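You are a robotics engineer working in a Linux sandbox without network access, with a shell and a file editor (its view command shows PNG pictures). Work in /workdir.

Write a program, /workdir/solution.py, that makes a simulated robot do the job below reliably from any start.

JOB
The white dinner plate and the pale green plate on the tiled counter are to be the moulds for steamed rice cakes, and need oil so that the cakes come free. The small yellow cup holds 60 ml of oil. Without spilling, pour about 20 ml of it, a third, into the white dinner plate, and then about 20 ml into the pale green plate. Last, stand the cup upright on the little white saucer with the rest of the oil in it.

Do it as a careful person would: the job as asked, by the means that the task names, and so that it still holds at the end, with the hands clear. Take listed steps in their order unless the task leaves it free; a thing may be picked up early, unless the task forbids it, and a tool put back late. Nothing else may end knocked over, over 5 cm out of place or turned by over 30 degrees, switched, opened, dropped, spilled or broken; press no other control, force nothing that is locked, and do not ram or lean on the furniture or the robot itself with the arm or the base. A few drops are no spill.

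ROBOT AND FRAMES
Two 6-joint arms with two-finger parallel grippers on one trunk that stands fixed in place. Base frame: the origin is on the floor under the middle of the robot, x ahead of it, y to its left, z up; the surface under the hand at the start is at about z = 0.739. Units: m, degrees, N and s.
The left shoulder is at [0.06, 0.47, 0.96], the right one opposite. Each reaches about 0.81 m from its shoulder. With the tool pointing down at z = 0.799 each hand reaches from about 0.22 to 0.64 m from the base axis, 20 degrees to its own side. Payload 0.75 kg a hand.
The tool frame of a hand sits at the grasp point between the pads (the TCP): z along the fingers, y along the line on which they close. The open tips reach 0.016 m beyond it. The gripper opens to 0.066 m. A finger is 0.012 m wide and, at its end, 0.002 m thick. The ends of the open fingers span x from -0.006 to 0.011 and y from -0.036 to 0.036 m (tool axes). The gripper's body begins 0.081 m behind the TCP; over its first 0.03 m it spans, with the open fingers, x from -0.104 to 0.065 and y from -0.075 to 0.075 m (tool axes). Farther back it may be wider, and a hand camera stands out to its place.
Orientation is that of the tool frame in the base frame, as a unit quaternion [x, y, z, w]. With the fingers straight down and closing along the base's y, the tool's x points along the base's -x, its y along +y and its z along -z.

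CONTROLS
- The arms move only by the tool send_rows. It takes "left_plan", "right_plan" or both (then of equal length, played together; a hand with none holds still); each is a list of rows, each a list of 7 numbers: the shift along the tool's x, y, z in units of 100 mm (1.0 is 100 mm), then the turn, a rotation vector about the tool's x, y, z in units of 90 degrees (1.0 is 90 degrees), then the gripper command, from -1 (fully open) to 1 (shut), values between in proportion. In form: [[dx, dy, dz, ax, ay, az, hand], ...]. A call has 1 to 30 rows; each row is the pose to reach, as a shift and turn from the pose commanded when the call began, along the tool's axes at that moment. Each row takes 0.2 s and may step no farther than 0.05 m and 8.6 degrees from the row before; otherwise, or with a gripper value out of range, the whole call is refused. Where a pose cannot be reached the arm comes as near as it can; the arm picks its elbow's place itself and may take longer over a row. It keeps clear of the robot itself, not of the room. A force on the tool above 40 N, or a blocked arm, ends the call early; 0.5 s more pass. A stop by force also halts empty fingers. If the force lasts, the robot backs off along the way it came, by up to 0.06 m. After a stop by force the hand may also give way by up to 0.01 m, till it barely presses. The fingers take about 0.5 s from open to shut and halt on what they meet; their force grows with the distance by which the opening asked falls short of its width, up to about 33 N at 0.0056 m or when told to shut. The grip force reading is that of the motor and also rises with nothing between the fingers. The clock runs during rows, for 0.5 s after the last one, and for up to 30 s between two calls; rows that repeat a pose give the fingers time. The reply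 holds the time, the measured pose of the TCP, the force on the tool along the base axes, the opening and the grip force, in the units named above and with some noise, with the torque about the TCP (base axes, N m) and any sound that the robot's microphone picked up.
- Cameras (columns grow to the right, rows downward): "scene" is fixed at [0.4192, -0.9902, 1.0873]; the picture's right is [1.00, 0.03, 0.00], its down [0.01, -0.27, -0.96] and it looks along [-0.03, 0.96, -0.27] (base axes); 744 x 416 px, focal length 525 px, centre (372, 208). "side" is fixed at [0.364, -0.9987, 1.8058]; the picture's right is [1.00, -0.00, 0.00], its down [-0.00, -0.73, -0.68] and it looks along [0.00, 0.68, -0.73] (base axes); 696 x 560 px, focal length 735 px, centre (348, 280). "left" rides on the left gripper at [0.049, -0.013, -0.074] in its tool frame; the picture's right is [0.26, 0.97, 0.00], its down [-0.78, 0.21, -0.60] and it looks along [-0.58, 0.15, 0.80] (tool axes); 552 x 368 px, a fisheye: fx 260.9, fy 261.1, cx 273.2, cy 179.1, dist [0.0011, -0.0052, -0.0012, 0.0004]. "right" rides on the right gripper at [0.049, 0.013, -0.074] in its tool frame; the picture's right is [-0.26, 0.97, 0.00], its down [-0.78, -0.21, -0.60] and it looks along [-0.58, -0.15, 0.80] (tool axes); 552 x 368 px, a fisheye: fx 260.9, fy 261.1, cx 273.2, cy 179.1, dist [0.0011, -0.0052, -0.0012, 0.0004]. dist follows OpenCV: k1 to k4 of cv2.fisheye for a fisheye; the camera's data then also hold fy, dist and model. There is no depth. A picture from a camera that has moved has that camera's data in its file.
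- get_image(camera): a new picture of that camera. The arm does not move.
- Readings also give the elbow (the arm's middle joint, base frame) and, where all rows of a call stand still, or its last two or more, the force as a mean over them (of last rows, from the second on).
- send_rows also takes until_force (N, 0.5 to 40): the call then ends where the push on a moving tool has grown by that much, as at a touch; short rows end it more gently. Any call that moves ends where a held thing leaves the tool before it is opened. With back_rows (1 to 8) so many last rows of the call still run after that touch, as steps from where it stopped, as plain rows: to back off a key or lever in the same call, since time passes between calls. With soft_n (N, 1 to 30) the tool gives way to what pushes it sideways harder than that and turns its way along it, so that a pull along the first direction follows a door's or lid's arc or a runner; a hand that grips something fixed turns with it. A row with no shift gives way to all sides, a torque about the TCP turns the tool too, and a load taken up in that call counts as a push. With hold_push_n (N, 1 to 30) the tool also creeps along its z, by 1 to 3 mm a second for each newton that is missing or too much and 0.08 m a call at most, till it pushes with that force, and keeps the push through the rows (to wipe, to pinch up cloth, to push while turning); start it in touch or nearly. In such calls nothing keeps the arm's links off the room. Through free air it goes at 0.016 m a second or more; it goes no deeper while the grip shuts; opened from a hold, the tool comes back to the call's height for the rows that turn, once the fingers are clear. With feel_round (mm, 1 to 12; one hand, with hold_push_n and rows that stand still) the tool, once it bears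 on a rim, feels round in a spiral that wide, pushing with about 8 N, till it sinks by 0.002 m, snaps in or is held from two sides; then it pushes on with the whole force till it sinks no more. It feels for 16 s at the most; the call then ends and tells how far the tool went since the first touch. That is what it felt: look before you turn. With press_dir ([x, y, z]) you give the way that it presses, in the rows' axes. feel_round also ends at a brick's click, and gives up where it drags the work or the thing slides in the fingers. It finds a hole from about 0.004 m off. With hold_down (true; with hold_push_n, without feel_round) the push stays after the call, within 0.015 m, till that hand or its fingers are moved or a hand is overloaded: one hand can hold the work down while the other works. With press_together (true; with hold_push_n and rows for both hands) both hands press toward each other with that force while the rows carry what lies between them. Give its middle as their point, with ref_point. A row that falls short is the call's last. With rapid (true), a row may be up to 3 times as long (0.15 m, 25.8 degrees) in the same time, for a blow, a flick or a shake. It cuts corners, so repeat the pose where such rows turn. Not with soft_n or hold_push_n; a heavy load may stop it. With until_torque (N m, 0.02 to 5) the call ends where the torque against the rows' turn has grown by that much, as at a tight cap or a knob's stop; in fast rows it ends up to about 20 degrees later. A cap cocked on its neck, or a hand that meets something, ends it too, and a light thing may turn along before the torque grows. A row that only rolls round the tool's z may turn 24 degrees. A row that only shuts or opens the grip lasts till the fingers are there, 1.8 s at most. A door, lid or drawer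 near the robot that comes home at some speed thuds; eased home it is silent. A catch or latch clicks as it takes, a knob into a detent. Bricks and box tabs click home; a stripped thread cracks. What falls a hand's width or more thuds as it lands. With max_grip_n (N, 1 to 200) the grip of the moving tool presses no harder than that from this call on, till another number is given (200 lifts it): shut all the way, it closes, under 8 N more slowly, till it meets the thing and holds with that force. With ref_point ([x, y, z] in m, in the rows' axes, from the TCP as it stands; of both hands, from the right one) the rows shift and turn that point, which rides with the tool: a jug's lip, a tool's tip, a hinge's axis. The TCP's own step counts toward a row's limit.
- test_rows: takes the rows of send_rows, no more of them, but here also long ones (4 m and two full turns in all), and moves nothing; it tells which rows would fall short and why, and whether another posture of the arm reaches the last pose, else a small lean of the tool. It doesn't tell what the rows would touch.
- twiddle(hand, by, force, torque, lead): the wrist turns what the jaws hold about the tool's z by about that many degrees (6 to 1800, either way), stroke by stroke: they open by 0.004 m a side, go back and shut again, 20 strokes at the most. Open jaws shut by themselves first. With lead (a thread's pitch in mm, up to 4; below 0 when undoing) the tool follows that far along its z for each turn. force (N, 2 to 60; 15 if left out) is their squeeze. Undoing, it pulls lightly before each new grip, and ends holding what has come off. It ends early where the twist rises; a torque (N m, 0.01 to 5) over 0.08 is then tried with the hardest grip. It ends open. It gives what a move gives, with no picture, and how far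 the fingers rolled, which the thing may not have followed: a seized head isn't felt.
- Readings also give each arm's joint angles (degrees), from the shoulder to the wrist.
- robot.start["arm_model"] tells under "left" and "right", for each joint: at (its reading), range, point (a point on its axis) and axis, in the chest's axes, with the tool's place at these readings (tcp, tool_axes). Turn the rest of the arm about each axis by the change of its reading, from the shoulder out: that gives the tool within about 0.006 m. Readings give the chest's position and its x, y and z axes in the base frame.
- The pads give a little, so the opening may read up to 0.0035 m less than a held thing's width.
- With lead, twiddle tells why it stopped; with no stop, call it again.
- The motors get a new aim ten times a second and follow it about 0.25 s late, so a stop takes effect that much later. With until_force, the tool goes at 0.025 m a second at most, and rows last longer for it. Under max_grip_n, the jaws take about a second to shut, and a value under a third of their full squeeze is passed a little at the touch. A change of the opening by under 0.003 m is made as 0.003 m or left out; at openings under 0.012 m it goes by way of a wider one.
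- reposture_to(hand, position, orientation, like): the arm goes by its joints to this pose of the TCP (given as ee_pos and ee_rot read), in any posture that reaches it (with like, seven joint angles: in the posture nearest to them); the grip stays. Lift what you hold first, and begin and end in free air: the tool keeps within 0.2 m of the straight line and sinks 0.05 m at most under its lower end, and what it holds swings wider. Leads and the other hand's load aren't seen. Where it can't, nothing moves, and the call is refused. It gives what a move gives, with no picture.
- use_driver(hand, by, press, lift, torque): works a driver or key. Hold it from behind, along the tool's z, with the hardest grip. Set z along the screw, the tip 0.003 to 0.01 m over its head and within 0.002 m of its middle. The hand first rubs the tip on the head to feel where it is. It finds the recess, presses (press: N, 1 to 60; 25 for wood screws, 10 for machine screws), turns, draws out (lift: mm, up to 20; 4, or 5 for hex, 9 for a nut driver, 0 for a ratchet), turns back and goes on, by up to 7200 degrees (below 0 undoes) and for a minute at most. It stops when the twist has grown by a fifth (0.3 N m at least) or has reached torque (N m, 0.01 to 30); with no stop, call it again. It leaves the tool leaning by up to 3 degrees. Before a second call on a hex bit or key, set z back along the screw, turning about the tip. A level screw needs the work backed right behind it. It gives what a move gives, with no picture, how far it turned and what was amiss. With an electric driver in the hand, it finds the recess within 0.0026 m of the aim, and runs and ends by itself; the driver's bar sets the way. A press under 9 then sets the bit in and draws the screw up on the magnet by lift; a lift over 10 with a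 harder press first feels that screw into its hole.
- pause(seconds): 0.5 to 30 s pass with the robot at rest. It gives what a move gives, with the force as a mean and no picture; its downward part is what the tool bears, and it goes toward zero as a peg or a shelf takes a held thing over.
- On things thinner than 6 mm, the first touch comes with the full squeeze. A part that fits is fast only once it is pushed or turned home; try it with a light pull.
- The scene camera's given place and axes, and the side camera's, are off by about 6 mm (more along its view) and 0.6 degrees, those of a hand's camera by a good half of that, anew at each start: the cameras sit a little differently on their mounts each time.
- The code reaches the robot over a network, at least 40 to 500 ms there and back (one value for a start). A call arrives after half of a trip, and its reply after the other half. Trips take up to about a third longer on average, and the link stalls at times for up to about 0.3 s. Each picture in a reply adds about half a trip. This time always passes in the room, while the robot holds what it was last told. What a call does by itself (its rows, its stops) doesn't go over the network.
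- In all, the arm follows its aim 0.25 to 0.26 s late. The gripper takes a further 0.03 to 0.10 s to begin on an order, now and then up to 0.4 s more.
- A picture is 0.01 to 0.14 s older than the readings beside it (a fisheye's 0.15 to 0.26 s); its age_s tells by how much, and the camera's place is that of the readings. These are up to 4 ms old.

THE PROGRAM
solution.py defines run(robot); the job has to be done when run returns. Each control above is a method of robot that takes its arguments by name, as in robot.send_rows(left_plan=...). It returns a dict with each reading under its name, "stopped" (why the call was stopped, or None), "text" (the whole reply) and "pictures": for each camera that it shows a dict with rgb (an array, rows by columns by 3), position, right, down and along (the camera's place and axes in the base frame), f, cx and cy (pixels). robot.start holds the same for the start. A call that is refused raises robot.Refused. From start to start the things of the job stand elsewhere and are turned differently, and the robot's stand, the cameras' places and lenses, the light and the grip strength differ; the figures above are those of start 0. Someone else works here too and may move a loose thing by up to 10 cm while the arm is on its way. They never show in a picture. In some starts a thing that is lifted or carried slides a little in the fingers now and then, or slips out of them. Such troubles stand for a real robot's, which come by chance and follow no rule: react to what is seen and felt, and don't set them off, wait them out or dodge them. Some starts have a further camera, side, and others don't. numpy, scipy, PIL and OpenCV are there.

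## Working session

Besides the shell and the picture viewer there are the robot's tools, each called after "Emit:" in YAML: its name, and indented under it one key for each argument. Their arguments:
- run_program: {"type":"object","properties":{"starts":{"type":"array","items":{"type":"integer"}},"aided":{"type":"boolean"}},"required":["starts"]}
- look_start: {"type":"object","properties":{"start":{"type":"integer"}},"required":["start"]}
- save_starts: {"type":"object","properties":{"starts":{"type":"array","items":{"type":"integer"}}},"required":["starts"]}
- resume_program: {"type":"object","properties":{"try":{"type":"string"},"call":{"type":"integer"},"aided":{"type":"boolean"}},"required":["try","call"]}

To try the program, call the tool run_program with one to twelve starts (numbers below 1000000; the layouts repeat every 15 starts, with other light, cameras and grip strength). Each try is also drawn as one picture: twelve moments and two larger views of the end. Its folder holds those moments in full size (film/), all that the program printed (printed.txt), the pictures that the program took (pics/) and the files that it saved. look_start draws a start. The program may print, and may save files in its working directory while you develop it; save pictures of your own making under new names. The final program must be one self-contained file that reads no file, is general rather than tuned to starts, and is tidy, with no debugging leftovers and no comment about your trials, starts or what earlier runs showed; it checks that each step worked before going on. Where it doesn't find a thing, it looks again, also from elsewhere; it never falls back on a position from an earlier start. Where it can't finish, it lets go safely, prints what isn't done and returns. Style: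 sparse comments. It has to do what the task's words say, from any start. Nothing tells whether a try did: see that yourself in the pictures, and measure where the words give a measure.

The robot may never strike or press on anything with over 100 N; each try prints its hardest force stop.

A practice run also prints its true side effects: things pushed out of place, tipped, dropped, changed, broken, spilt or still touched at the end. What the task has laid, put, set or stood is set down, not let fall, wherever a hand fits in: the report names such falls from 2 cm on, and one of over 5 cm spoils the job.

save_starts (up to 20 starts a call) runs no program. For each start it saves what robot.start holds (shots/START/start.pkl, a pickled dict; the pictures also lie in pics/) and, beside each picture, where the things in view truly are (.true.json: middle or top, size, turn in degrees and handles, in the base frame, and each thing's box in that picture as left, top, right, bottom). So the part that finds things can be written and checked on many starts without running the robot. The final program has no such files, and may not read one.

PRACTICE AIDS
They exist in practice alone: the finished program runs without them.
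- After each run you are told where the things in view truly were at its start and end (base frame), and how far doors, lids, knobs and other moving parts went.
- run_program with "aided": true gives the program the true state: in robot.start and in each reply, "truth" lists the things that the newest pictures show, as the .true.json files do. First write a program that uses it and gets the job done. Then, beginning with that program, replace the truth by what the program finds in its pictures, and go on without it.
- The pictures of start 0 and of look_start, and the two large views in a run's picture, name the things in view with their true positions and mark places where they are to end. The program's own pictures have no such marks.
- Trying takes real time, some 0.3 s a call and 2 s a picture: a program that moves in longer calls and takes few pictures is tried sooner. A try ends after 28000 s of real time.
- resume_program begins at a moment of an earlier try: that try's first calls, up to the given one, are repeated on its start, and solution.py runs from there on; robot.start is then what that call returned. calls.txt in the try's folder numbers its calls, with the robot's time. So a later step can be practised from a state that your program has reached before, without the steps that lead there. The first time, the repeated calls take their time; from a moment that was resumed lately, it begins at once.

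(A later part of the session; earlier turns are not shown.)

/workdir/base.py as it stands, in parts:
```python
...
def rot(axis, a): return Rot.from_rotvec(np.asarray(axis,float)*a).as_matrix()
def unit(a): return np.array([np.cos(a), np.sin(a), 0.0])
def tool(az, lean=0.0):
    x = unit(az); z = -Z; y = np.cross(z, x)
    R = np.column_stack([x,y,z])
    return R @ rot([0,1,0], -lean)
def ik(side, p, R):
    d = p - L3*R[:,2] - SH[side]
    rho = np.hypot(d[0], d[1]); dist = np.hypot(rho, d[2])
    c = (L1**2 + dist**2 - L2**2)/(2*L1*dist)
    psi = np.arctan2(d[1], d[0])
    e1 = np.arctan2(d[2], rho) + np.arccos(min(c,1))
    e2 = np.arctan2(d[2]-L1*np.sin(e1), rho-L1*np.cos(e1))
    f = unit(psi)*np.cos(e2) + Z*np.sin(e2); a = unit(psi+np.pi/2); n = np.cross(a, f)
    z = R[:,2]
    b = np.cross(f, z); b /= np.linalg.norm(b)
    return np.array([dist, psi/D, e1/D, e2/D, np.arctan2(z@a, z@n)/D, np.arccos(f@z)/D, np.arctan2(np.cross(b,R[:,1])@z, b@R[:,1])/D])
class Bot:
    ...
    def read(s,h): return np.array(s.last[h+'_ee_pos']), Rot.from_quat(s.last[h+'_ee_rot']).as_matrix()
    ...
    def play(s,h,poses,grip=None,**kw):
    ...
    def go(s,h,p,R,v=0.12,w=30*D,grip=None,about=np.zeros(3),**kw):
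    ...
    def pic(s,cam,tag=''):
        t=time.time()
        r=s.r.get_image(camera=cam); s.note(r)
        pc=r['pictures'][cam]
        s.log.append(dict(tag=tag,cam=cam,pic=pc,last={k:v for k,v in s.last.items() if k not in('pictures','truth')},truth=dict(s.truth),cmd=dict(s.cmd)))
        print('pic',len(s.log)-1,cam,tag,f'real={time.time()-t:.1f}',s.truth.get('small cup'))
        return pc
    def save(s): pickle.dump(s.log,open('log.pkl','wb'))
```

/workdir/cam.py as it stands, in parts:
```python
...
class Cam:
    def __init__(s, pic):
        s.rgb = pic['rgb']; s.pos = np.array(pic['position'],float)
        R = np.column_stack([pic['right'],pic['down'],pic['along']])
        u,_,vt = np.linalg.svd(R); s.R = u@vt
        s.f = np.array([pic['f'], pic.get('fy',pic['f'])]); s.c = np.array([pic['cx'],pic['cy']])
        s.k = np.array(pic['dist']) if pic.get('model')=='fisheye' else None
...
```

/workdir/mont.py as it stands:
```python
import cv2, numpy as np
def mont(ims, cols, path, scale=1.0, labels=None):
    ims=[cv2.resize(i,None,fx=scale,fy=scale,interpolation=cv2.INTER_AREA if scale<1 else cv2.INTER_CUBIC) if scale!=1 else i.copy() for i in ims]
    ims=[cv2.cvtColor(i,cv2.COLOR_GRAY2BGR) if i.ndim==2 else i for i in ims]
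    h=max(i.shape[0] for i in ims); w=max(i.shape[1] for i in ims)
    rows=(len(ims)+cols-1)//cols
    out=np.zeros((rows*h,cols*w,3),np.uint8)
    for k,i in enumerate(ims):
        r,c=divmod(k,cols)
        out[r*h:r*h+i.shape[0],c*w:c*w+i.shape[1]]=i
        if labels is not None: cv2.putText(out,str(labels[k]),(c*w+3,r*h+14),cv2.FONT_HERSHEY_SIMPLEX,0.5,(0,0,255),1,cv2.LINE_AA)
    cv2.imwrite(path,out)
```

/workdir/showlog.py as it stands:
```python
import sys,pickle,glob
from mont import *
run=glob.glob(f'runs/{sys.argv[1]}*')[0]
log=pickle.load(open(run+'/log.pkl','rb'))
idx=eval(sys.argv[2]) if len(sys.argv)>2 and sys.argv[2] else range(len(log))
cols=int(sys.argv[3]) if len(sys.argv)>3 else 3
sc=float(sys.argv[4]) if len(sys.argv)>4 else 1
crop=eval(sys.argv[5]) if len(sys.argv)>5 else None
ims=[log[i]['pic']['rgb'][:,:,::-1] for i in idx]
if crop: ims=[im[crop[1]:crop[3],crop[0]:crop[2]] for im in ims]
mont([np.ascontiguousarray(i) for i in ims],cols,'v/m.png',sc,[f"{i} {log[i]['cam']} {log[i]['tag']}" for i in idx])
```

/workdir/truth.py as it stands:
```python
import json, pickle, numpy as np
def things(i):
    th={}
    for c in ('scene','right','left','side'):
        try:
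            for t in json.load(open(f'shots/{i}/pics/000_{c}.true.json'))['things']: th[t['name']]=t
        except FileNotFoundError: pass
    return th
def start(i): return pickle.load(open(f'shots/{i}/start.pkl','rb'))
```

```bash
cd /workdir; mkdir -p src; cat > src/a_head.py <<'E'
"""Pour a third of the oil into each of two plates and stand the cup on the saucer."""
import cv2
import numpy as np
from scipy import ndimage
from scipy.signal import fftconvolve
from scipy.spatial.transform import Rotation

DEG = np.pi / 180
UP = np.array([0.0, 0.0, 1.0])
COUNTER = 0.739

# Rim radius and rim height of the dishes.
DISHES = {"dinner plate": (0.096, 0.0205), "green plate": (0.080, 0.0225), "saucer": (0.045, 0.0215)}

# The cup's frame sits in the middle of its rim, z up. Profiles are (radius, z).
CUP_HEIGHT = 0.055
RIM = np.array([[25.5, -2.0], [24.2, 0.0], [22.8, 0.0], [21.3, -2.0]]) / 1000
HANDLE = np.array([[30, -11], [36, -11], [42, -11], [48, -12], [53, -15], [57, -20], [58.5, -26],
                   [57, -32], [53, -37], [48, -40], [42, -41], [36, -41], [30, -41]]) / 1000


def heading(angle):
    angle = np.asarray(angle, float)
    return np.stack([np.cos(angle), np.sin(angle), np.zeros_like(angle)], -1)


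def bearing(vector):
    return np.arctan2(vector[1], vector[0])


def wrap(angle):
    return (angle + np.pi) % (2 * np.pi) - np.pi


def unit(vectors):
    return vectors / np.maximum(np.linalg.norm(vectors, axis=-1, keepdims=True), 1e-12)


def turn(rotvec):
    return cv2.Rodrigues(np.asarray(rotvec, float))[0]


def rotvec_of(matrix):
    return Rotation.from_matrix(matrix).as_rotvec()


def swing(start, end):
    """The least rotation that takes one unit vector to another."""
    axis = np.cross(start, end)
    return turn(unit(axis) * np.arctan2(np.linalg.norm(axis), start @ end))


def angle_between(a, b):
    return np.arctan2(np.linalg.norm(np.cross(a, b)), a @ b)


def flat(vector):
    return np.array([vector[0], vector[1], 0.0])

E
cat > src/b_view.py <<'E'

class View:
    """A white-balanced picture with its camera."""

    def __init__(self, picture, gain=None):
        self.position = np.array(picture["position"], float)
        u, _, vt = np.linalg.svd(np.column_stack([picture["right"], picture["down"], picture["along"]]))
        self.axes = u @ vt
        self.focal = np.array([picture["f"], picture.get("fy", picture["f"])], float)
        self.middle = np.array([picture["cx"], picture["cy"]], float)
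        self.dist = np.array(picture["dist"]) if picture.get("model") == "fisheye" else None
        raw = np.asarray(picture["rgb"], np.float32)[..., :3]
        self.gain = self.white_gain(raw) if gain is None else gain
        self.rgb = cv2.GaussianBlur(raw * self.gain, (0, 0), 0.6)
        red, green, blue = np.moveaxis(self.rgb, -1, 0)
        self.grey = (red + green + blue) / 3
        self.white = float(np.percentile(self.grey, 88))
        self.gold = (np.minimum(red, green) - blue) / self.white
        strength = (np.minimum(red, green) - blue - 0.5 * np.abs(red - 1.08 * green)) / (self.grey + 0.15 * self.white)
        self.yellow = np.clip((strength - 0.12) / 0.25, 0, 1)

    def white_gain(self, raw):
        x, y = np.meshgrid(np.arange(0.35, 0.75, 0.01), np.arange(-0.45, 0.45, 0.01))
        uv = self.project(np.dstack([x, y, np.full_like(x, COUNTER)]))
        colours = self.sample(raw, uv)[self.inside(uv, raw.shape)]
        if len(colours) < 50:
            colours = raw.reshape(-1, 3)
        level = colours.mean(1)
        bright = colours[level >= 0.7 * np.percentile(level, 90)] + 1
        return 1 / np.median(bright / bright.mean(1, keepdims=True), 0).astype(np.float32)

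    def bend(self, angle):
        square, k = angle * angle, self.dist
        return 1 + square * (k[0] + square * (k[1] + square * (k[2] + square * k[3])))

    def project(self, points):
        local = (points - self.position) @ self.axes
        if self.dist is None:
            return local[..., :2] / np.maximum(local[..., 2:], 1e-3) * self.focal + self.middle
        radius = np.maximum(np.hypot(local[..., 0], local[..., 1]), 1e-12)
        angle = np.arctan2(radius, local[..., 2])
        return local[..., :2] * (angle * self.bend(angle) / radius)[..., None] * self.focal + self.middle

    def inside(self, uv, shape=None):
        rows, columns = (shape or self.grey.shape)[:2]
        ok = (uv[..., 0] > 2) & (uv[..., 0] < columns - 3) & (uv[..., 1] > 2) & (uv[..., 1] < rows - 3)
        if self.dist is not None:
            ok &= np.linalg.norm(uv - self.middle, axis=-1) < 0.48 * columns
        return ok

    @staticmethod
    def sample(image, uv):
        grid = np.clip(uv, -1e4, 1e4).astype(np.float32)
        if grid.ndim == 2:
            return cv2.remap(image, grid[None], None, cv2.INTER_LINEAR)[0]
        return cv2.remap(image, grid, None, cv2.INTER_LINEAR)

    def plan(self, centre, half, step, height):
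        """Points of a level grid, and their pixels."""
        x, y = np.meshgrid(np.arange(-half[0], half[0], step) + centre[0],
                           np.arange(-half[1], half[1], step) + centre[1], indexing="ij")
        points = np.dstack([x, y, np.full_like(x, height)])
        return points, self.project(points)

    def rescaled(self, point, factor):
        """Where a thing is that looks so many times its size when taken to be at this point."""
        return self.position + (point - self.position) / factor


def posed(pose, change):
    """A (middle, axis) pose after a shift and a tilt."""
    frame = swing(UP, pose[1])
    return pose[0] + change[:3], unit(frame @ np.array([change[3], change[4], 1.0]))


def fit_outline(view, pose, outline, edge_strength, windows, spread, least):
    """Slide a round thing's outline onto the picture's edges.

    outline(pose) gives points and their outward directions; spread is how far the pose may be off.
    Returns the pose and, for each point, whether it is seen and how far it lies from its edge.
    """
    change = np.zeros(5)
    for window in windows:
        points, outward = outline(posed(pose, change))
        uv = view.project(points)
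        ray = unit(points - view.position)
        along = unit(view.project(points + 1e-4 * np.cross(ray, outward)) - uv)
        normal = np.column_stack([along[:, 1], -along[:, 0]])
        normal *= np.sign(np.sum(normal * (view.project(points + 1e-4 * outward) - uv), 1))[:, None]
        offsets = np.arange(-window - 1.5, window + 1.51, 0.25)
        strength, seen = edge_strength(uv[:, None] + normal[:, None] * offsets[None, :, None], along)
        favoured = strength * np.exp(-0.5 * (offsets / (window + 0.5)) ** 2)
        peak = (strength >= np.roll(strength, 1, 1)) & (strength >= np.roll(strength, -1, 1)) & (np.abs(offsets) <= window)
        best = np.argmax(favoured * peak, 1)
        height = (strength * peak)[np.arange(len(best)), best]
        weight = np.clip(height / least - 0.5, 0, 1) * seen
        edge = uv + normal * offsets[best][:, None]

        def misfit(c):
            return np.sum((view.project(outline(posed(pose, c))[0]) - edge) * normal, 1)

        error = misfit(change)
        slope = np.column_stack([(misfit(change + d) - error) / 1e-4 for d in np.eye(5) * 1e-4])
        step = np.zeros(5)
        for _ in range(6):
            w = weight / (1 + ((error + slope @ step) / max(0.5, 0.3 * window)) ** 2) * 2
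            step = -np.linalg.solve(slope.T @ (slope * w[:, None]) + np.diag(spread ** -2.0),
                                    slope.T @ (w * error) + change / spread ** 2)
        change = change + step
    return posed(pose, change), seen, np.where(weight > 0.4, np.abs(misfit(change)), np.inf)


def ring(pose, count):
    """Outward unit vectors round a pose's axis."""
    return heading(np.arange(count) * 2 * np.pi / count) @ swing(UP, pose[1]).T


def peaks(score, count, gap):
    top = (score == ndimage.maximum_filter(score, size=(len(score), gap, gap), mode="nearest")) & (score > 0)
    spots = np.argwhere(top)
    return [tuple(s) for s in spots[np.argsort(-score[top])[:count]]]

E
cat > src/c_dish.py <<'E'

def dish_layers(view):
    """Brightness and tints as the rim edges show in them, and where neither hand nor cup is in the way."""
    if not hasattr(view, "layers"):
        red, green, blue = np.moveaxis(np.log(view.rgb + 0.1 * view.white), -1, 0)
        view.layers = np.dstack([(red + green + blue) / 3, 1.5 * (green - red), 1.0 * (green - blue)])
        blocked = cv2.GaussianBlur(view.yellow, (0, 0), 1.0) > 0.6
        if view.dist is not None:
            dark = cv2.morphologyEx(np.uint8(view.grey < 0.3 * view.white), cv2.MORPH_OPEN, np.ones((5, 5)))
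            labels = ndimage.label(dark)[0]
            blocked |= np.isin(labels, labels[-1][labels[-1] > 0])
        view.clear = 1 - cv2.dilate(np.float32(blocked), np.ones((7, 7)))
    return view.layers, view.clear


def dish_candidates(view, name, centre, half, count):
    radius, height = DISHES[name]
    step = 0.002 if radius < 0.06 else 0.003
    layers, clear = dish_layers(view)
    points, uv = view.plan(centre, np.asarray(half) + 1.15 * radius, step, COUNTER + height)
    plan = cv2.GaussianBlur(view.sample(layers, uv), (0, 0), 0.7)
    seen = cv2.erode(np.float32((view.sample(clear, uv) > 0.5) & view.inside(uv)), np.ones((3, 3)))
    gradient = cv2.Sobel(plan, -1, 0, 1) / 8 + 1j * cv2.Sobel(plan, -1, 1, 0) / 8
    double = np.sum(gradient ** 2, -1)
    power = np.sqrt(np.abs(double))
    power = power / (power + 0.012) * seen
    double = np.exp(1j * np.angle(double))
    factors = np.arange(0.88, 1.13, step / radius)
    span = np.arange(-int(1.2 * radius / step), int(1.2 * radius / step) + 1) * step
    offset = span[:, None] + 1j * span[None, :]
    phase = np.exp(-2j * np.angle(offset))
    scores = []
    for factor in factors:
        band = np.exp(-0.5 * ((np.abs(offset) - factor * radius) / (0.7 * step)) ** 2)
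        band /= band.sum()
        vote = sum(fftconvolve(power * double ** n, band * phase ** n, "same").real for n in (1, 2, 3)) / 3
        scores.append(vote / (0.25 + 0.75 * np.maximum(fftconvolve(seen, band, "same"), 0.25)))
    near = np.all(np.abs(points[..., :2] - centre[:2]) <= half, -1)
    return [view.rescaled(points[i, j], factors[k])
            for k, i, j in peaks(np.array(scores) * near, count, int(0.4 * radius / step) | 1)]


def fit_dish(view, name, middle):
    """Fit a dish's rim; gives its pose, how much of the rim is seen and fits, and its colour."""
    radius = DISHES[name][0]
    layers, clear = dish_layers(view)

    def outline(pose):
        outward = ring(pose, 120)
        return pose[0] + radius * outward, outward

    def edge_strength(uv, along):
        profile = sum(view.sample(layers, uv + along[:, None] * s) for s in (-1.5, 0, 1.5)) / 3
        rise = ndimage.gaussian_filter1d(profile, 2, axis=1, order=1, mode="nearest") * 4
        seen = np.mean((view.sample(clear, uv) > 0.5) & view.inside(uv), 1) > 0.8
        return np.linalg.norm(rise, axis=-1) ** 0.5, seen

    wide = np.clip(0.005 * view.focal[0] / np.linalg.norm(middle - view.position), 3, 8)
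    spread = np.array([0.01, 0.01, 0.01, 1.0 * DEG, 1.0 * DEG])
    pose, seen, error = fit_outline(view, (middle, UP), outline, edge_strength,
                                    (wide, wide, 0.6 * wide, 2, 2, 1.5), spread, 0.08)
    inner = np.concatenate([pose[0] + f * radius * ring(pose, 40) for f in (0.2, 0.45, 0.65, 0.85)])
    uv = view.project(inner)
    colours = view.sample(view.rgb, uv)[(view.sample(clear, uv) > 0.5) & view.inside(uv)] + 1
    if len(colours) < 10:
        return None
    grey = colours.mean(1)
    return {"middle": pose[0], "axis": pose[1], "seen": seen.mean(),
            "fits": np.sum(seen & (error < 0.8)) / max(seen.sum(), 1),
            "green": np.median((colours[:, 1] - colours[:, 0]) / grey),
            "warm": np.median((colours[:, 1] - colours[:, 2]) / grey),
            "bright": np.percentile(grey, 20) / view.white}

E
cat > dev.py <<'E'
import glob,pickle,json,time
for f in sorted(glob.glob('src/[a-e]_*.py')): exec(compile(open(f).read(),f,'exec'))
from truth import things,start
from mont import mont
TN={'dinner plate':'dinner plate','green plate':'cake plate','saucer':'dipping saucer'}
def load(run): return pickle.load(open(glob.glob(f'runs/{run}*/log.pkl')[0],'rb'))
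def bgr(v): return np.clip(v.rgb,0,255).astype(np.uint8)[:,:,::-1].copy()
def dots(im,uv,col,sc=1,off=(0,0)):
    for p in uv:
        p=(np.asarray(p)-off+0.5)*sc-0.5
        if np.all(np.abs(p)<5000): cv2.circle(im,(int(p[0]*16),int(p[1]*16)),10,col,-1,cv2.LINE_AA,4)
np.set_printoptions(precision=3,suppress=True,linewidth=170)
E
cat > t3.py <<'E'
from dev import *
ims=[];lab=[]
t0=time.time()
for i in range(15):
    s=start(i); th=things(i)
    for cn in ('right','left'):
        v=View(s['pictures'][cn]); im=bgr(v)
        for name,col in (('dinner plate',(0,0,255)),('green plate',(255,0,0)),('saucer',(255,0,255))):
            tr=np.array(th[TN[name]]['centre']); tr[2]=COUNTER+DISHES[name][1]
            out=[]
            for m in dish_candidates(v,name,np.array([0.52,0,0]),(0.24,0.48),4):
                d=fit_dish(v,name,m)
                if d is None: continue
                e=d['middle']-tr
                good=np.linalg.norm(e[:2])<0.06
                if good or (d['fits']>0.55 and d['seen']>0.3):
                    out.append(f"{'OK ' if good else 'BAD'} s{d['seen']:.2f} f{d['fits']:.2f} g{d['green']:.3f} w{d['warm']:.2f} b{d['bright']:.2f} dz{e[2]*1e3:.0f} t{angle_between(d['axis'],UP)/DEG:.1f}")
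                    dots(im,v.project(d['middle']+DISHES[name][0]*ring((0,d['axis']),40)),col)
            if out and i<8: print(i,cn[0],name[:3],' | '.join(out))
        ims.append(im);lab.append(f'{i}{cn}')
print(time.time()-t0)
mont(ims[:20],4,'v/m.png',0.8,lab)
E
python3 t3.py
```

```text
0 r din OK  s0.86 f0.95 g-0.009 w0.03 b0.89 dz0 t2.4 | BAD s0.52 f0.58 g0.069 w0.04 b0.69 dz-45 t1.0
0 r gre OK  s0.56 f0.99 g0.070 w0.04 b0.68 dz-26 t0.8 | BAD s0.87 f0.69 g-0.008 w0.03 b0.90 dz37 t2.7 | BAD s1.00 f0.62 g0.471 w-0.01 b0.16 dz-2 t0.9
0 r sau OK  s1.00 f0.94 g-0.021 w0.04 b0.97 dz-15 t0.4 | BAD s1.00 f0.60 g0.530 w-0.03 b0.08 dz11 t0.7 | BAD s1.00 f0.68 g0.470 w-0.02 b0.20 dz-46 t0.7
0 l din OK  s0.38 f0.84 g-0.010 w0.03 b0.95 dz-30 t1.6 | BAD s0.81 f0.77 g0.068 w0.05 b0.73 dz-37 t1.6 | BAD s1.00 f0.72 g-0.906 w-0.04 b0.36 dz30 t1.1
0 l gre BAD s0.37 f0.95 g-0.010 w0.03 b0.95 dz31 t1.2 | BAD s0.42 f0.67 g-0.012 w0.03 b0.93 dz31 t0.6 | OK  s0.82 f0.83 g0.070 w0.05 b0.73 dz4 t2.0 | BAD s1.00 f0.69 g-0.791 w-0.03 b0.37 dz-2 t1.9
0 l sau BAD s0.54 f0.57 g-0.009 w0.04 b0.95 dz19 t0.4 | BAD s1.00 f0.63 g-0.057 w0.10 b0.10 dz-8 t0.9
1 r din OK  s0.94 f0.96 g-0.008 w0.03 b0.91 dz-5 t3.3
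1 r gre BAD s0.96 f0.62 g-0.009 w0.03 b0.94 dz22 t1.0
1 r sau OK  s0.44 f0.94 g-0.021 w0.04 b0.86 dz25 t0.4
1 l din OK  s0.38 f0.89 g-0.007 w0.03 b1.00 dz6 t0.8 | BAD s1.00 f0.72 g0.061 w0.04 b0.75 dz-53 t2.1 | BAD s1.00 f0.61 g-1.025 w-0.05 b0.45 dz-47 t1.5 | BAD s1.00 f0.68 g-0.933 w-0.05 b0.43 dz33 t1.3
1 l gre BAD s1.00 f0.77 g-1.032 w-0.05 b0.45 dz-20 t1.6 | OK  s1.00 f0.91 g0.061 w0.04 b0.74 dz1 t1.9 | BAD s0.38 f0.83 g-0.008 w0.03 b1.00 dz45 t1.5 | BAD s0.45 f0.63 g-0.008 w0.03 b0.99 dz38 t0.6
1 l sau OK  s0.42 f0.80 g-0.023 w0.04 b0.85 dz-2 t0.9 | BAD s0.46 f0.56 g-0.030 w0.06 b0.27 dz-41 t1.1
2 r din OK  s0.95 f0.86 g-0.009 w0.03 b0.93 dz-0 t1.9 | BAD s0.53 f0.98 g0.064 w0.04 b0.80 dz-59 t1.4
2 r gre BAD s0.99 f0.64 g-0.009 w0.03 b0.94 dz36 t2.3 | OK  s0.53 f1.00 g0.064 w0.04 b0.80 dz-10 t0.4
2 r sau OK  s0.61 f0.86 g-0.021 w0.04 b0.93 dz-8 t0.6 | BAD s0.71 f0.58 g0.003 w0.02 b0.42 dz-1 t0.7 | BAD s1.00 f0.57 g0.612 w-0.03 b0.06 dz28 t0.6
2 l din OK  s0.58 f0.71 g-0.007 w0.03 b0.97 dz37 t1.2 | OK  s0.63 f0.96 g-0.007 w0.03 b0.99 dz-8 t1.2 | BAD s1.00 f0.73 g-0.945 w-0.05 b0.44 dz45 t1.0 | BAD s0.93 f0.60 g0.064 w0.04 b0.81 dz-55 t2.2
2 l gre BAD s1.00 f0.80 g-1.059 w-0.05 b0.44 dz-43 t2.3 | OK  s0.94 f0.92 g0.065 w0.04 b0.80 dz-3 t0.7 | BAD s0.63 f0.96 g-0.007 w0.03 b0.99 dz57 t1.3 | BAD s1.00 f0.68 g-0.842 w-0.04 b0.44 dz45 t2.2
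2 l sau OK  s1.00 f1.00 g-0.020 w0.04 b0.94 dz0 t2.4 | OK  s1.00 f0.68 g-0.019 w0.04 b0.83 dz-10 t0.5 | BAD s0.33 f0.85 g0.073 w0.10 b0.33 dz-56 t0.1
3 r din OK  s0.81 f0.98 g-0.006 w0.03 b0.86 dz5 t2.0 | BAD s1.00 f0.66 g0.066 w0.04 b0.70 dz-75 t1.1
3 r gre OK  s1.00 f0.93 g0.067 w0.04 b0.70 dz-16 t2.0 | BAD s0.81 f0.72 g-0.006 w0.03 b0.87 dz47 t3.4
3 r sau OK  s1.00 f0.93 g-0.020 w0.04 b0.91 dz1 t1.5
3 l din BAD s1.00 f0.77 g-0.968 w-0.04 b0.41 dz34 t0.8 | OK  s0.36 f0.88 g-0.007 w0.03 b0.93 dz-16 t0.4 | BAD s1.00 f0.56 g-1.029 w-0.04 b0.43 dz2 t2.6
3 l gre BAD s1.00 f0.88 g-1.047 w-0.05 b0.43 dz-39 t0.5 | BAD s0.36 f0.88 g-0.007 w0.03 b0.93 dz38 t0.4 | OK  s0.82 f0.89 g0.068 w0.04 b0.72 dz-1 t1.3 | BAD s0.39 f0.68 g-0.008 w0.03 b0.94 dz21 t0.9
3 l sau OK  s0.38 f0.80 g-0.005 w0.01 b0.54 dz-46 t0.4 | BAD s1.00 f0.67 g-1.031 w-0.04 b0.43 dz31 t1.3
4 r din OK  s0.93 f0.96 g-0.006 w0.03 b0.93 dz-1 t2.3
4 r gre OK  s0.27 f0.62 g0.068 w0.05 b0.25 dz-36 t0.3
4 r sau OK  s0.28 f1.00 g-0.021 w0.04 b0.73 dz-1 t0.4 | BAD s0.33 f0.56 g0.054 w0.04 b0.41 dz27 t0.2
4 l din BAD s1.00 f0.63 g0.066 w0.04 b0.78 dz-50 t0.9 | OK  s0.46 f0.93 g-0.008 w0.03 b0.99 dz-2 t1.4 | BAD s1.00 f0.71 g-0.900 w-0.04 b0.43 dz41 t2.2 | BAD s1.00 f0.69 g-1.029 w-0.05 b0.46 dz-63 t2.0
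4 l gre BAD s1.00 f0.89 g-1.036 w-0.05 b0.46 dz-32 t2.8 | OK  s1.00 f0.93 g0.066 w0.04 b0.78 dz2 t0.9 | BAD s0.47 f0.86 g-0.008 w0.03 b0.99 dz55 t1.7
5 r din OK  s0.88 f0.94 g-0.009 w0.03 b0.96 dz-7 t1.2 | BAD s1.00 f0.67 g0.064 w0.04 b0.78 dz-73 t1.1
5 r gre BAD s0.88 f0.73 g-0.009 w0.03 b0.97 dz48 t1.5 | OK  s1.00 f0.93 g0.065 w0.04 b0.79 dz-23 t1.1 | BAD s1.00 f0.62 g0.467 w-0.01 b0.15 dz-52 t1.8 | BAD s0.61 f0.58 g0.004 w-0.01 b0.95 dz-31 t0.2
5 r sau BAD s1.00 f0.65 g0.510 w-0.02 b0.10 dz28 t0.2 | BAD s0.68 f0.67 g-0.010 w0.02 b0.20 dz41 t0.7 | BAD s0.43 f0.56 g0.002 w-0.01 b1.06 dz-14 t0.2
5 l din OK  s1.00 f0.95 g-0.009 w0.03 b1.01 dz-11 t0.8 | BAD s1.00 f0.78 g-0.974 w-0.04 b0.43 dz42 t0.4 | BAD s1.00 f0.73 g-1.046 w-0.05 b0.43 dz0 t1.3 | BAD s1.00 f0.65 g0.065 w0.04 b0.80 dz-68 t0.3
5 l gre BAD s1.00 f0.82 g-0.009 w0.03 b1.01 dz47 t1.6 | BAD s1.00 f0.90 g-1.075 w-0.05 b0.43 dz-61 t1.0 | OK  s1.00 f0.97 g0.066 w0.04 b0.81 dz-9 t0.9 | BAD s1.00 f0.63 g-0.876 w-0.04 b0.44 dz47 t2.6
5 l sau OK  s0.53 f1.00 g-0.022 w0.04 b1.02 dz-13 t0.2 | OK  s0.63 f0.67 g-0.021 w0.04 b0.72 dz27 t1.2 | BAD s1.00 f0.64 g-1.052 w-0.05 b0.43 dz21 t0.9
6 r din OK  s0.94 f0.98 g-0.007 w0.04 b0.89 dz0 t1.2 | BAD s0.51 f1.00 g0.061 w0.05 b0.75 dz-52 t0.8
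6 r gre OK  s0.51 f1.00 g0.061 w0.05 b0.75 dz10 t1.1 | BAD s1.00 f0.61 g-0.008 w0.04 b0.89 dz42 t2.3
6 r sau BAD s1.00 f0.61 g0.494 w0.01 b0.08 dz14 t1.0 | BAD s0.69 f0.55 g0.062 w0.05 b0.74 dz31 t0.3
6 l din OK  s0.47 f0.95 g-0.008 w0.03 b0.95 dz-0 t0.5 | BAD s1.00 f0.71 g0.061 w0.04 b0.76 dz-60 t1.0 | BAD s1.00 f0.78 g-0.922 w-0.04 b0.43 dz47 t1.0
6 l gre OK  s1.00 f0.84 g0.060 w0.04 b0.76 dz3 t2.1 | BAD s0.66 f0.71 g-0.007 w0.03 b0.95 dz32 t1.2 | BAD s0.54 f0.94 g-0.008 w0.03 b0.95 dz45 t2.2 | BAD s1.00 f0.67 g-0.838 w-0.04 b0.44 dz33 t1.2
6 l sau OK  s0.78 f1.00 g-0.021 w0.04 b0.98 dz17 t1.8 | OK  s1.00 f0.76 g-0.020 w0.04 b0.80 dz1 t1.0 | BAD s1.00 f0.62 g-0.790 w0.32 b0.26 dz38 t0.1
7 r din OK  s0.78 f0.97 g-0.007 w0.03 b0.95 dz9 t2.6 | BAD s0.50 f0.85 g0.068 w0.05 b0.78 dz-62 t1.4
7 r gre BAD s0.77 f0.55 g-0.007 w0.02 b0.96 dz49 t0.3 | OK  s0.51 f0.87 g0.068 w0.05 b0.78 dz-5 t0.6
7 r sau OK  s1.00 f0.90 g-0.018 w0.03 b0.96 dz12 t2.0 | BAD s1.00 f0.59 g0.524 w-0.01 b0.09 dz54 t0.4 | BAD s0.62 f0.62 g-0.018 w0.06 b0.19 dz4 t0.6
7 l din OK  s0.68 f1.00 g-0.009 w0.03 b0.94 dz-17 t0.5 | BAD s0.75 f0.67 g-0.889 w-0.04 b0.44 dz23 t1.2 | BAD s0.81 f0.66 g-1.021 w-0.04 b0.44 dz-13 t1.7
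7 l gre BAD s0.96 f0.92 g-1.026 w-0.04 b0.44 dz-31 t0.8 | BAD s0.68 f1.00 g-0.009 w0.03 b0.94 dz40 t0.5 | OK  s0.82 f0.96 g0.063 w0.04 b0.78 dz-0 t1.5
7 l sau OK  s0.51 f1.00 g-0.022 w0.04 b0.97 dz0 t1.0 | OK  s0.62 f0.68 g-0.021 w0.04 b0.64 dz2 t0.9 | BAD s0.40 f0.56 g-0.019 w0.05 b0.45 dz-57 t0.4 | BAD s1.00 f0.59 g-1.000 w-0.04 b0.45 dz38 t1.0
17.586442232131958
```

```bash
cd /workdir; cat > src/d_cup.py <<'E'

def cup_candidates(view, centre, half, count):
    """Places where a yellow ring with a darker inside shows, at about the height of centre."""
    step = 0.0015
    points, uv = view.plan(centre, np.asarray(half) + 0.035, step, centre[2])
    inside = view.inside(uv)
    gold = np.clip(view.sample(view.gold * view.yellow, uv), 0, 0.5) * inside
    dark = np.clip(1 - 2 * view.sample(view.grey, uv) / view.white, 0, 1) * inside
    span = np.arange(-24, 25) * step
    radius = np.hypot(span[:, None], span[None, :])
    factors = np.arange(0.84, 1.2, 0.05)
    scores = []
    for factor in factors:
        rim = np.float32(np.abs(radius / factor - 0.0235) < 0.0018)
        mouth = np.float32(np.abs(radius / factor - 0.016) < 0.0035)
        scores.append(cv2.filter2D(gold, -1, rim / rim.sum() - 0.5 * mouth / mouth.sum())
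                      * cv2.filter2D(dark, -1, mouth / mouth.sum()) - 0.01)
    near = np.all(np.abs(points[..., :2] - centre[:2]) <= half, -1)
    return [view.rescaled(points[i, j], factors[k]) for k, i, j in peaks(np.array(scores) * near, count, 15)]


def rim_outline(view, pose, count):
    """The outer and the inner edge of the rim as this camera sees them."""
    outward = ring(pose, count)
    axis = pose[1]
    ray = unit(pose[0] + 0.0235 * outward - view.position)
    across = unit(np.cross(np.cross(axis, outward), ray))
    across *= np.sign(np.sum(across * outward, 1))[:, None]
    reach = np.column_stack([np.sum(across * outward, 1), across @ axis]) @ RIM.T
    corners = RIM[np.concatenate([reach.argmax(1), reach.argmin(1)])]
    return (pose[0] + corners[:, :1] * np.tile(outward, (2, 1)) + corners[:, 1:] * axis,
            np.concatenate([across, -across]))


def fit_cup(view, pose, window, tilt_spread=3 * DEG):
    """Fit the cup's rim; gives its middle, its axis and how well they fit."""
    count = 72
    outward = ring(pose, count)
    nearness = outward @ unit(np.cross(pose[1], np.cross(view.position - pose[0], pose[1])))
    nearness *= np.sin(angle_between(pose[1], unit(view.position - pose[0]))) > 0.2
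    sharp = np.concatenate([nearness < 0.15, np.ones(count, bool)])

    def edge_strength(uv, along):
        profile = sum(view.sample(view.gold, uv + along[:, None] * s) for s in (-1, 0, 1)) / 3
        fall = -ndimage.gaussian_filter1d(profile, 2, axis=1, order=1, mode="nearest") * 4
        return np.maximum(fall, 0), np.all(view.inside(uv), 1) & sharp

    pixels = window * view.focal[0] / np.linalg.norm(pose[0] - view.position)
    windows = [max(f * pixels, least) for f, least in ((1, 3), (1, 3), (0.6, 2), (0.3, 2), (0, 1.5), (0, 1.5))]
    spread = np.array([0.01, 0.01, 0.01, tilt_spread, tilt_spread])
    pose, seen, error = fit_outline(view, pose, lambda p: rim_outline(view, p, count), edge_strength,
                                    windows, spread, 0.02)
    return {"middle": pose[0], "axis": pose[1], "seen": seen.sum() / sharp.sum(),
            "fits": np.sum(seen & (error < 0.8)) / max(seen.sum(), 1)}


def handle_votes(view, cup):
    """For each 3 degrees of bearing, how well a handle on that side agrees with the picture."""
    pose = cup["middle"], cup["axis"]
    outward = ring(pose, 120)
    body = np.concatenate([pose[0] + 0.0265 * outward - depth * pose[1] for depth in (0, CUP_HEIGHT)])
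    free = np.ones(view.grey.shape, np.float32)
    cv2.fillConvexPoly(free, cv2.convexHull(np.int32(np.clip(view.project(body), -2000, 2000))), 0)
    free *= (view.grey > 0.3 * view.white) | (view.yellow > 0.5)
    uv = view.project(pose[0] + outward[:, None] * HANDLE[:, :1] + HANDLE[:, 1:] * pose[1])
    votes = np.sum((view.sample(view.yellow, uv) - 0.4) * view.sample(free, uv) * view.inside(uv), 1)
    return ndimage.gaussian_filter1d(votes, 1.5, mode="wrap"), outward

E
cat > t4.py <<'E'
from dev import *
def draw(v,c,sc=3,size=None):
    ctr=v.project(c['middle']); r=size or int(0.05*261/np.linalg.norm(c['middle']-v.position))
    im=cv2.copyMakeBorder(bgr(v),300,300,300,300,0)
    x0,y0=int(ctr[0])-r,int(ctr[1])-r
    im=cv2.resize(im[y0+300:y0+300+2*r,x0+300:x0+300+2*r],(420,420),interpolation=cv2.INTER_CUBIC); sc=420/(2*r)
    dots(im,v.project(rim_outline(v,(c['middle'],c['axis']),48)[0]),(0,0,255),sc,(x0,y0))
    vt,out=handle_votes(v,c); k=vt.argmax()
    dots(im,v.project(c['middle']+out[k]*HANDLE[:,:1]+HANDLE[:,1:]*c['axis']),(255,0,0),sc,(x0,y0))
    return im,bearing(out[k])/DEG,vt[k]
if __name__=='__main__':
    for i in range(15):
        s=start(i); th=things(i)['small cup']
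        o=[]
        for cn in ('right','left'):
            v=View(s['pictures'][cn])
            for m in cup_candidates(v,np.array([0.5,0,0.794]),(0.25,0.45),3):
                c=fit_cup(v,(m,UP),0.003)
                if c['fits']<0.4: continue
                _,h,vt=draw(v,c)
                o.append(f"{cn[0]} e{np.round((c['middle']-np.r_[th['centre'][:2],0.794])*1e3)} s{c['seen']:.2f} f{c['fits']:.2f} dh{wrap((h-th['yaw'])*DEG)/DEG:.0f} v{vt:.1f}")
        print(i,' | '.join(o))
    ims=[]
    for run,idx in (('003',(0,2,4)),('004',(0,1,3,4,20))):
        log=load(run); g=View(start(0)['pictures']['right']).gain
        for i in idx:
            v=View(log[i]['pic'],g); l=log[i]['last']; p=np.array(l['right_ee_pos']); R=Rotation.from_quat(l['right_ee_rot']).as_matrix()
            ctr=np.array([0.341,-0.16,0.794]) if i<4 or run=='003' else p+UP*0.018
            m=cup_candidates(v,ctr,(0.05,0.05),1)[0]
            c=fit_cup(v,(m,UP),0.003); im,h,vt=draw(v,c); ims.append(im)
            print(run,i,m,c['middle'],c['axis']/DEG,round(c['fits'],2),h,R.T@(c['middle']-p)*1e3)
    mont(ims,4,'v/m.png')
E
python3 t4.py
```

```text
0 r e[  1. -33.   2.] s1.00 f1.00 dh-2 v5.2 | l e[  5. -18. -20.] s1.00 f0.77 dh-2 v3.2
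1 r e[  1.  13. -13.] s0.77 f0.56 dh-22 v0.3 | l e[  9. -21.   3.] s1.00 f0.79 dh-4 v3.5
2 r e[ 18. -10.   2.] s1.00 f0.78 dh-2 v6.4 | l e[ 34.  -4. -12.] s1.00 f0.76 dh1 v4.4
3 r e[-19.  -1. -14.] s1.00 f0.77 dh5 v6.2 | l e[-20.  12.  -1.] s1.00 f0.92 dh2 v3.3
4 r e[ 16. -11. -12.] s1.00 f0.73 dh6 v2.2 | l e[ 28. -14.  -3.] s1.00 f0.56 dh0 v4.2
5 r e[ 26. -16. -25.] s1.00 f0.71 dh2 v7.2 | l e[ 15. -13. -13.] s1.00 f0.76 dh2 v4.6
6 
7 r e[ 10. -28.   2.] s1.00 f0.73 dh-1 v5.0 | l e[ 21.  -6. -20.] s1.00 f0.68 dh5 v3.7
8 r e[  8. -19.  -0.] s1.00 f0.71 dh-1 v5.6 | l e[ 10. -30.  -7.] s1.00 f0.49 dh-4 v4.3
9 r e[-20. -21.  -7.] s1.00 f0.87 dh-1 v3.2 | l e[-23.  -6.  -5.] s1.00 f0.84 dh-1 v5.4
10 r e[ -7. -11. -21.] s1.00 f0.48 dh17 v0.0 | l e[-20.  11. -13.] s1.00 f0.77 dh-4 v4.6
11 
12 r e[  1.   9. -11.] s1.00 f0.76 dh-1 v4.1 | l e[ 7.  8. -6.] s1.00 f0.79 dh-4 v5.6
13 r e[  3.   4. -23.] s1.00 f0.41 dh25 v0.0 | l e[ -9.   6. -23.] s1.00 f0.63 dh-2 v3.6
14 r e[-4. -7. -2.] s1.00 f0.65 dh-1 v2.7
003 0 [ 0.342 -0.168  0.792] [ 0.341 -0.166  0.799] [ 0.58   1.458 57.274] 0.9 99.0094362642139 [  8.934 -13.016 130.729]
003 2 [ 0.34  -0.165  0.793] [ 0.341 -0.164  0.796] [ 0.279  2.288 57.249] 0.78 99.01227237822668 [ -5.334 -18.432  69.004]
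003 4 [ 0.34  -0.163  0.793] [ 0.341 -0.163  0.796] [ 0.458  1.506 57.274] 0.75 99.00850227725533 [-11.823 -18.791  34.547]
004 0 [ 0.342 -0.166  0.789] [ 0.342 -0.163  0.795] [ 0.664  1.734 57.266] 0.63 99.01302578658685 [ 4.312 -0.257 21.798]
004 1 [ 0.344 -0.165  0.788] [ 0.343 -0.164  0.792] [ 2.534 -1.215 57.227] 0.62 95.9692102611515 [ -4.941   0.66  -14.916]
004 3 [ 0.341 -0.164  0.791] [ 0.341 -0.164  0.794] [ 4.009 -1.226 57.142] 0.44 95.94474216412246 [ -3.526  -0.793 -18.27 ]
004 4 [ 0.335 -0.174  0.832] [ 0.335 -0.171  0.836] [ 5.374  0.184 57.043] 0.4 95.98225331327453 [ -3.541  -1.078 -19.3  ]
004 20 [ 0.399 -0.338  0.819] [ 0.399 -0.337  0.819] [  0.796 -10.265  56.363] 0.3 83.83123683062516 [-6.264 -1.58  -8.755]
```

View /workdir/v/m.png

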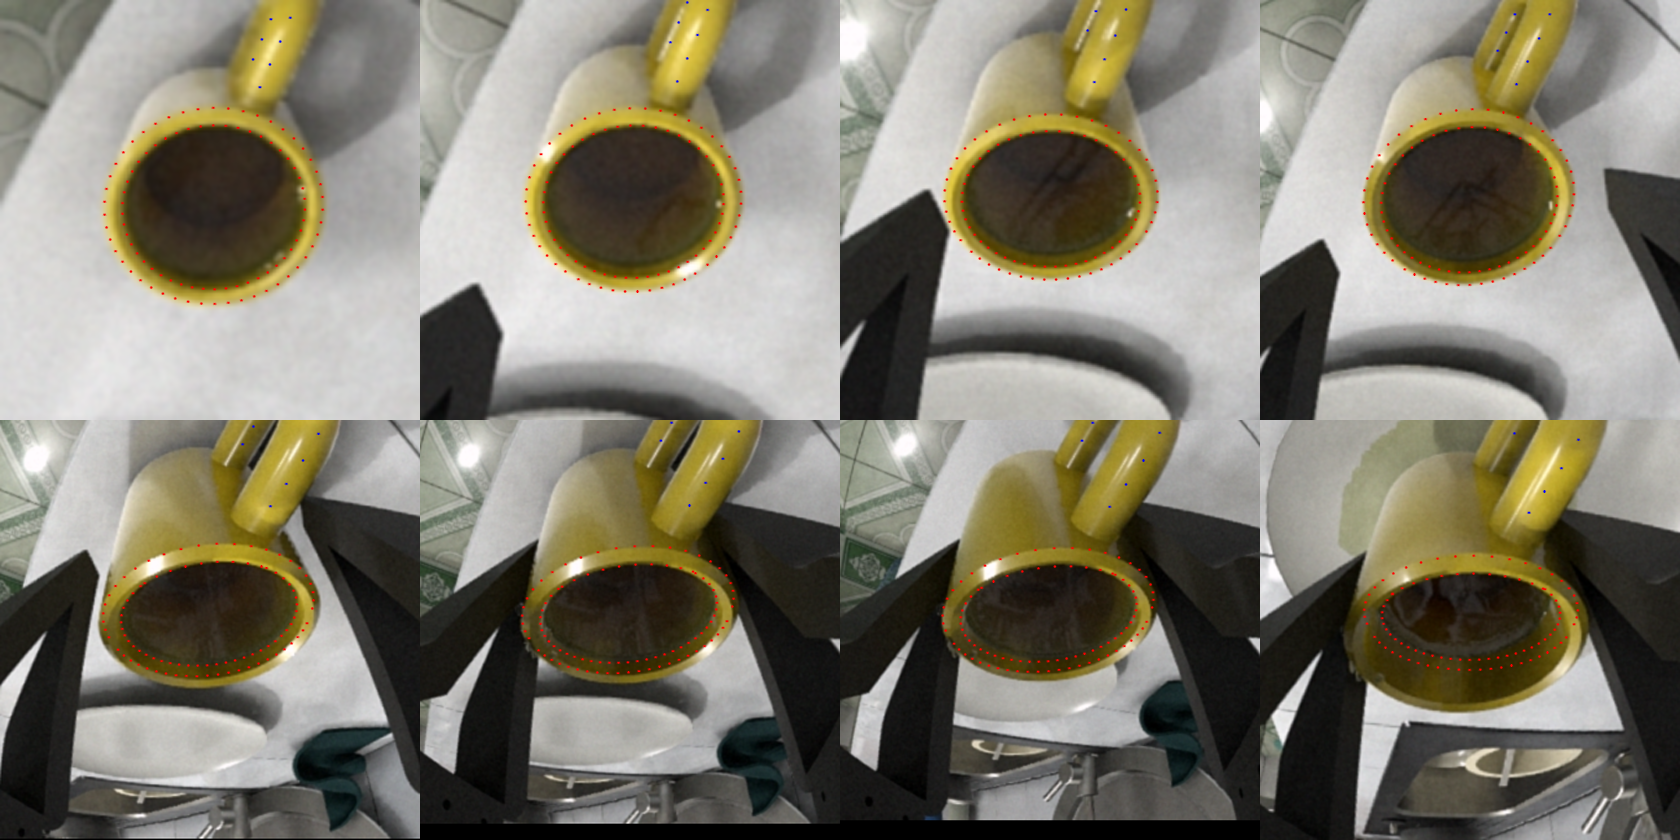

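```bash
cd /workdir; cat > exp3.py <<'E'
def run(robot):
    b=Bot(robot)
    import contextlib
    try:
        with open('moves.txt','w') as f, contextlib.redirect_stdout(f): body(b,robot)
    finally: b.save()
def body(b,robot):
    h='left'
    cup=b.truth['small cup']; c=np.array(cup['centre']); c[2]=0.794; hy=cup['yaw']*D
    gain=View(robot.start['pictures'][h]).gain
    def look(c,tag,half=0.05):
        v=View(b.pic(h,tag),gain)
        m=cup_candidates(v,c,(half,half),1)[0]
        f=fit_cup(v,(m,UP),0.003); print(f)
        return f['middle']
    def reach(p,R,v=0.08):
        b.go(h,p,R,v=v,w=40*D)
        e=p-b.read(h)[0]
        b.go(h,p+e,R,v=v)
    b.go('right',np.array([0.30,-0.40,1.08]),tool(np.pi),v=0.3,w=60*D)
    az=hy-25*D
    reach(c+Z*0.10,tool(az,0),0.2); c=look(c,'100')
    reach(c+Z*0.05,tool(az,0)); c=look(c,'50',0.02)
    for ln in (-25,0,20,38):
        R=tool(az,ln*D)
        reach(c+Z*0.035,R); c1=look(c,f'35 {ln}',0.015)
        c2=c1 if ln<30 else c
        reach(c2-Z*0.016,R,0.05); b.pic(h,f'down {ln}')
        b.go(h,c+Z*0.04,R)
    R=tool(az,4*D)
    reach(c+Z*0.035,R); c=look(c,'35',0.015)
    reach(c-Z*0.018,R,0.05); b.pic(h,'down')
    b.play(h,[b.cmd[h]]*3,grip=1,max_grip_n=3); b.pic(h,'touch')
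    b.play(h,[b.cmd[h]]*3,grip=1,max_grip_n=25); b.pic(h,'shut')
    b.go(h,b.cmd[h][0]+Z*0.06,R,v=0.06); b.pic(h,'lifted')
    lip=R.T@(-unit(az)*0.025+Z*0.018)
    tgt=b.cmd[h][0]+R@lip
    R2=R
    for a in (POUR):
        Ra=tool(az,(4-a)*D)
        b.go(h,tgt-Ra@lip,Ra,w=20*D,about=lip); robot.pause(seconds=4); b.pic(h,f'tilt{a}')
        b.go(h,tgt-R2@lip,R2,w=30*D,about=lip); robot.pause(seconds=1); b.pic(h,f'back{a}')
    b.pic('side')
E
(cat src/[a-d]_*.py base.py exp3.py | sed 's/^def unit(a): return/def unitv(a): return/; s/unit(az)/unitv(az)/g; s/unit(psi/unitv(psi/g'; echo "POUR=(48,)") > solution.py; grep -n "unit(" solution.py | sed -n '12,40p' | cut -c1-110 | head -5
```

```text
(no output)
```

Emit:
run_program:
  starts: [2]
  aided: true

```text
start 2: the program ran to its end; ended at 66 s after 54 calls; force stops 0; side effects: spilled 14 ml or g; yellow cup is still touched; something was spilt; picture: runs/006_start2/film.png
truly, at the start (base frame, m): small cup middle [0.353, 0.077, 0.767], turned 161.0 degrees; dinner plate middle [0.409, -0.139, 0.749], turned -173.0 degrees; cake plate middle [0.393, 0.28, 0.75], turned -117.0 degrees; dipping saucer middle [0.613, 0.052, 0.75], turned 10.0 degrees; steel dipper middle [0.752, -0.038, 1.262], turned 0.0 degrees; dish rag middle [0.692, -0.221, 0.763], its own corners [[0.717, -0.133, 0.742], [0.711, -0.269, 0.742], [0.732, -0.281, 0.844], [0.581, -0.15, 0.743]], 43% lying open
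truly, at the end (base frame, m): small cup middle [0.355, 0.081, 0.8], turned 161.0 degrees; dinner plate middle [0.409, -0.139, 0.749], turned -173.0 degrees; cake plate middle [0.393, 0.28, 0.75], turned -117.0 degrees; dipping saucer middle [0.613, 0.052, 0.75], turned 10.0 degrees; plastic colander middle [0.666, 0.32, 0.774], turned -90.0 degrees; kitchen tap spout middle [0.686, -0.51, 0.976], turned to 0.0 degrees (shut -45.0, open 25.0); dish rag middle [0.692, -0.221, 0.763], its own corners [[0.717, -0.133, 0.742], [0.711, -0.269, 0.742], [0.732, -0.281, 0.844], [0.581, -0.15, 0.743]], 43% lying open
truly, parts that move: kitchen tap spout turns from -45 (shut) to 25 (open) degrees: 0 at the start, 0 to 0 on the way, 0 at the end
```

```bash
cd /workdir; grep "^pic" runs/006_start2/moves.txt | tail -6 | sed -e "s/'name': 'small cup', //; s/'size': [^]]*\], //" | cut -c1-130; grep "^move" runs/006_start2/moves.txt | tail -7 | cut -c1-170; python3 showlog.py 006 "[3,5,7,9,11,13,14,15,16]" 3 1.7 "(110,0,450,290)"
```

```text
pic 12 left touch real=2.3 {'centre': [0.353, 0.078, 0.767], 'yaw': 160.0, 'tilt': 0, 'foot_top_z': [0.739, 0.794], 'handles': [[0
pic 13 left shut real=1.6 {'centre': [0.353, 0.078, 0.767], 'yaw': 160.0, 'tilt': 0, 'foot_top_z': [0.739, 0.794], 'handles': [[0.
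pic 14 left lifted real=2.3 {'centre': [0.348, 0.085, 0.802], 'yaw': 160.0, 'tilt': 2, 'foot_top_z': [0.773, 0.831], 'handles': [[
pic 15 left tilt48 real=2.2 {'centre': [0.346, 0.086, 0.851], 'yaw': 162.0, 'tilt': 36, 'foot_top_z': [0.799, 0.903], 'handles': [
pic 16 left back48 real=2.2 {'centre': [0.355, 0.081, 0.8], 'yaw': 161.0, 'tilt': 9, 'foot_top_z': [0.764, 0.835], 'handles': [[0.
pic 17 side  real=2.2 {'centre': [0.355, 0.081, 0.8], 'yaw': 161.0, 'tilt': 9, 'foot_top_z': [0.764, 0.835], 'handles': [[0.32, 0.
move left n=8 real=5.5 err mm [ 2.1 -3.4  7.4] deg [-0.7 -0.5 -0.2] q [52.5, 40.2, 0.0, 83.5, -0.8, 51.5, 8.8] w 0.066 0.1 F [2.8, -3.4, 5.1] {'t': 45.6}
move left n=2 real=2.5 err mm [ 1.6 -3.6  7.6] deg [-0.7 -0.5 -0.2] q [52.5, 40.4, 0.0, 84.8, -0.8, 50.0, 8.8] w 0.066 0.1 F [2.4, -4.6, 5.0] {'t': 46.6}
move left n=3 real=7.9 err mm [ 0.2 -2.   4.8] deg [-0.2 -0.1 -0.2] q [52.5, 40.7, 0.0, 84.8, -0.8, 50.4, 8.8] w 0.049 2.8 F [-3.4, 4.9, 4.0] {'t': 49.1}
move left n=3 real=3.2 err mm [ 0.3 -2.   4.8] deg [-0.2 -0.1 -0.2] q [52.5, 40.7, 0.0, 84.8, -0.8, 50.4, 8.8] w 0.0484 22.2 F [-3.2, 5.6, 5.2] {'t': 50.4}
move left n=8 real=12.0 err mm [ -4.3   5.1 -20.6] deg [ 2.2  1.5 -0.2] q [52.5, 37.2, 0.0, 83.6, -0.8, 58.0, 8.6] w 0.0484 22.2 F [-1.9, 2.0, -10.4] {'t': 52.6}
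move left n=19 real=24.2 err mm [-0.7 -0.3 -4.2] deg [-7.3 -7.8 -0.1] q [50.9, 69.0, 0.0, 19.9, 4.4, 124.2, 8.3] w 0.0484 22.5 F [-17.0, 19.3, 0.0] {'t': 56.3, 'left hand
move left n=13 real=19.3 err mm [  1.    1.5 -20.1] deg [-5.6 -6.1  0.2] q [52.9, 32.5, 0.0, 93.2, -3.2, 42.2, 11.3] w 0.0484 22.4 F [12.1, -15.1, -7.4] {'t': 64.2}
```

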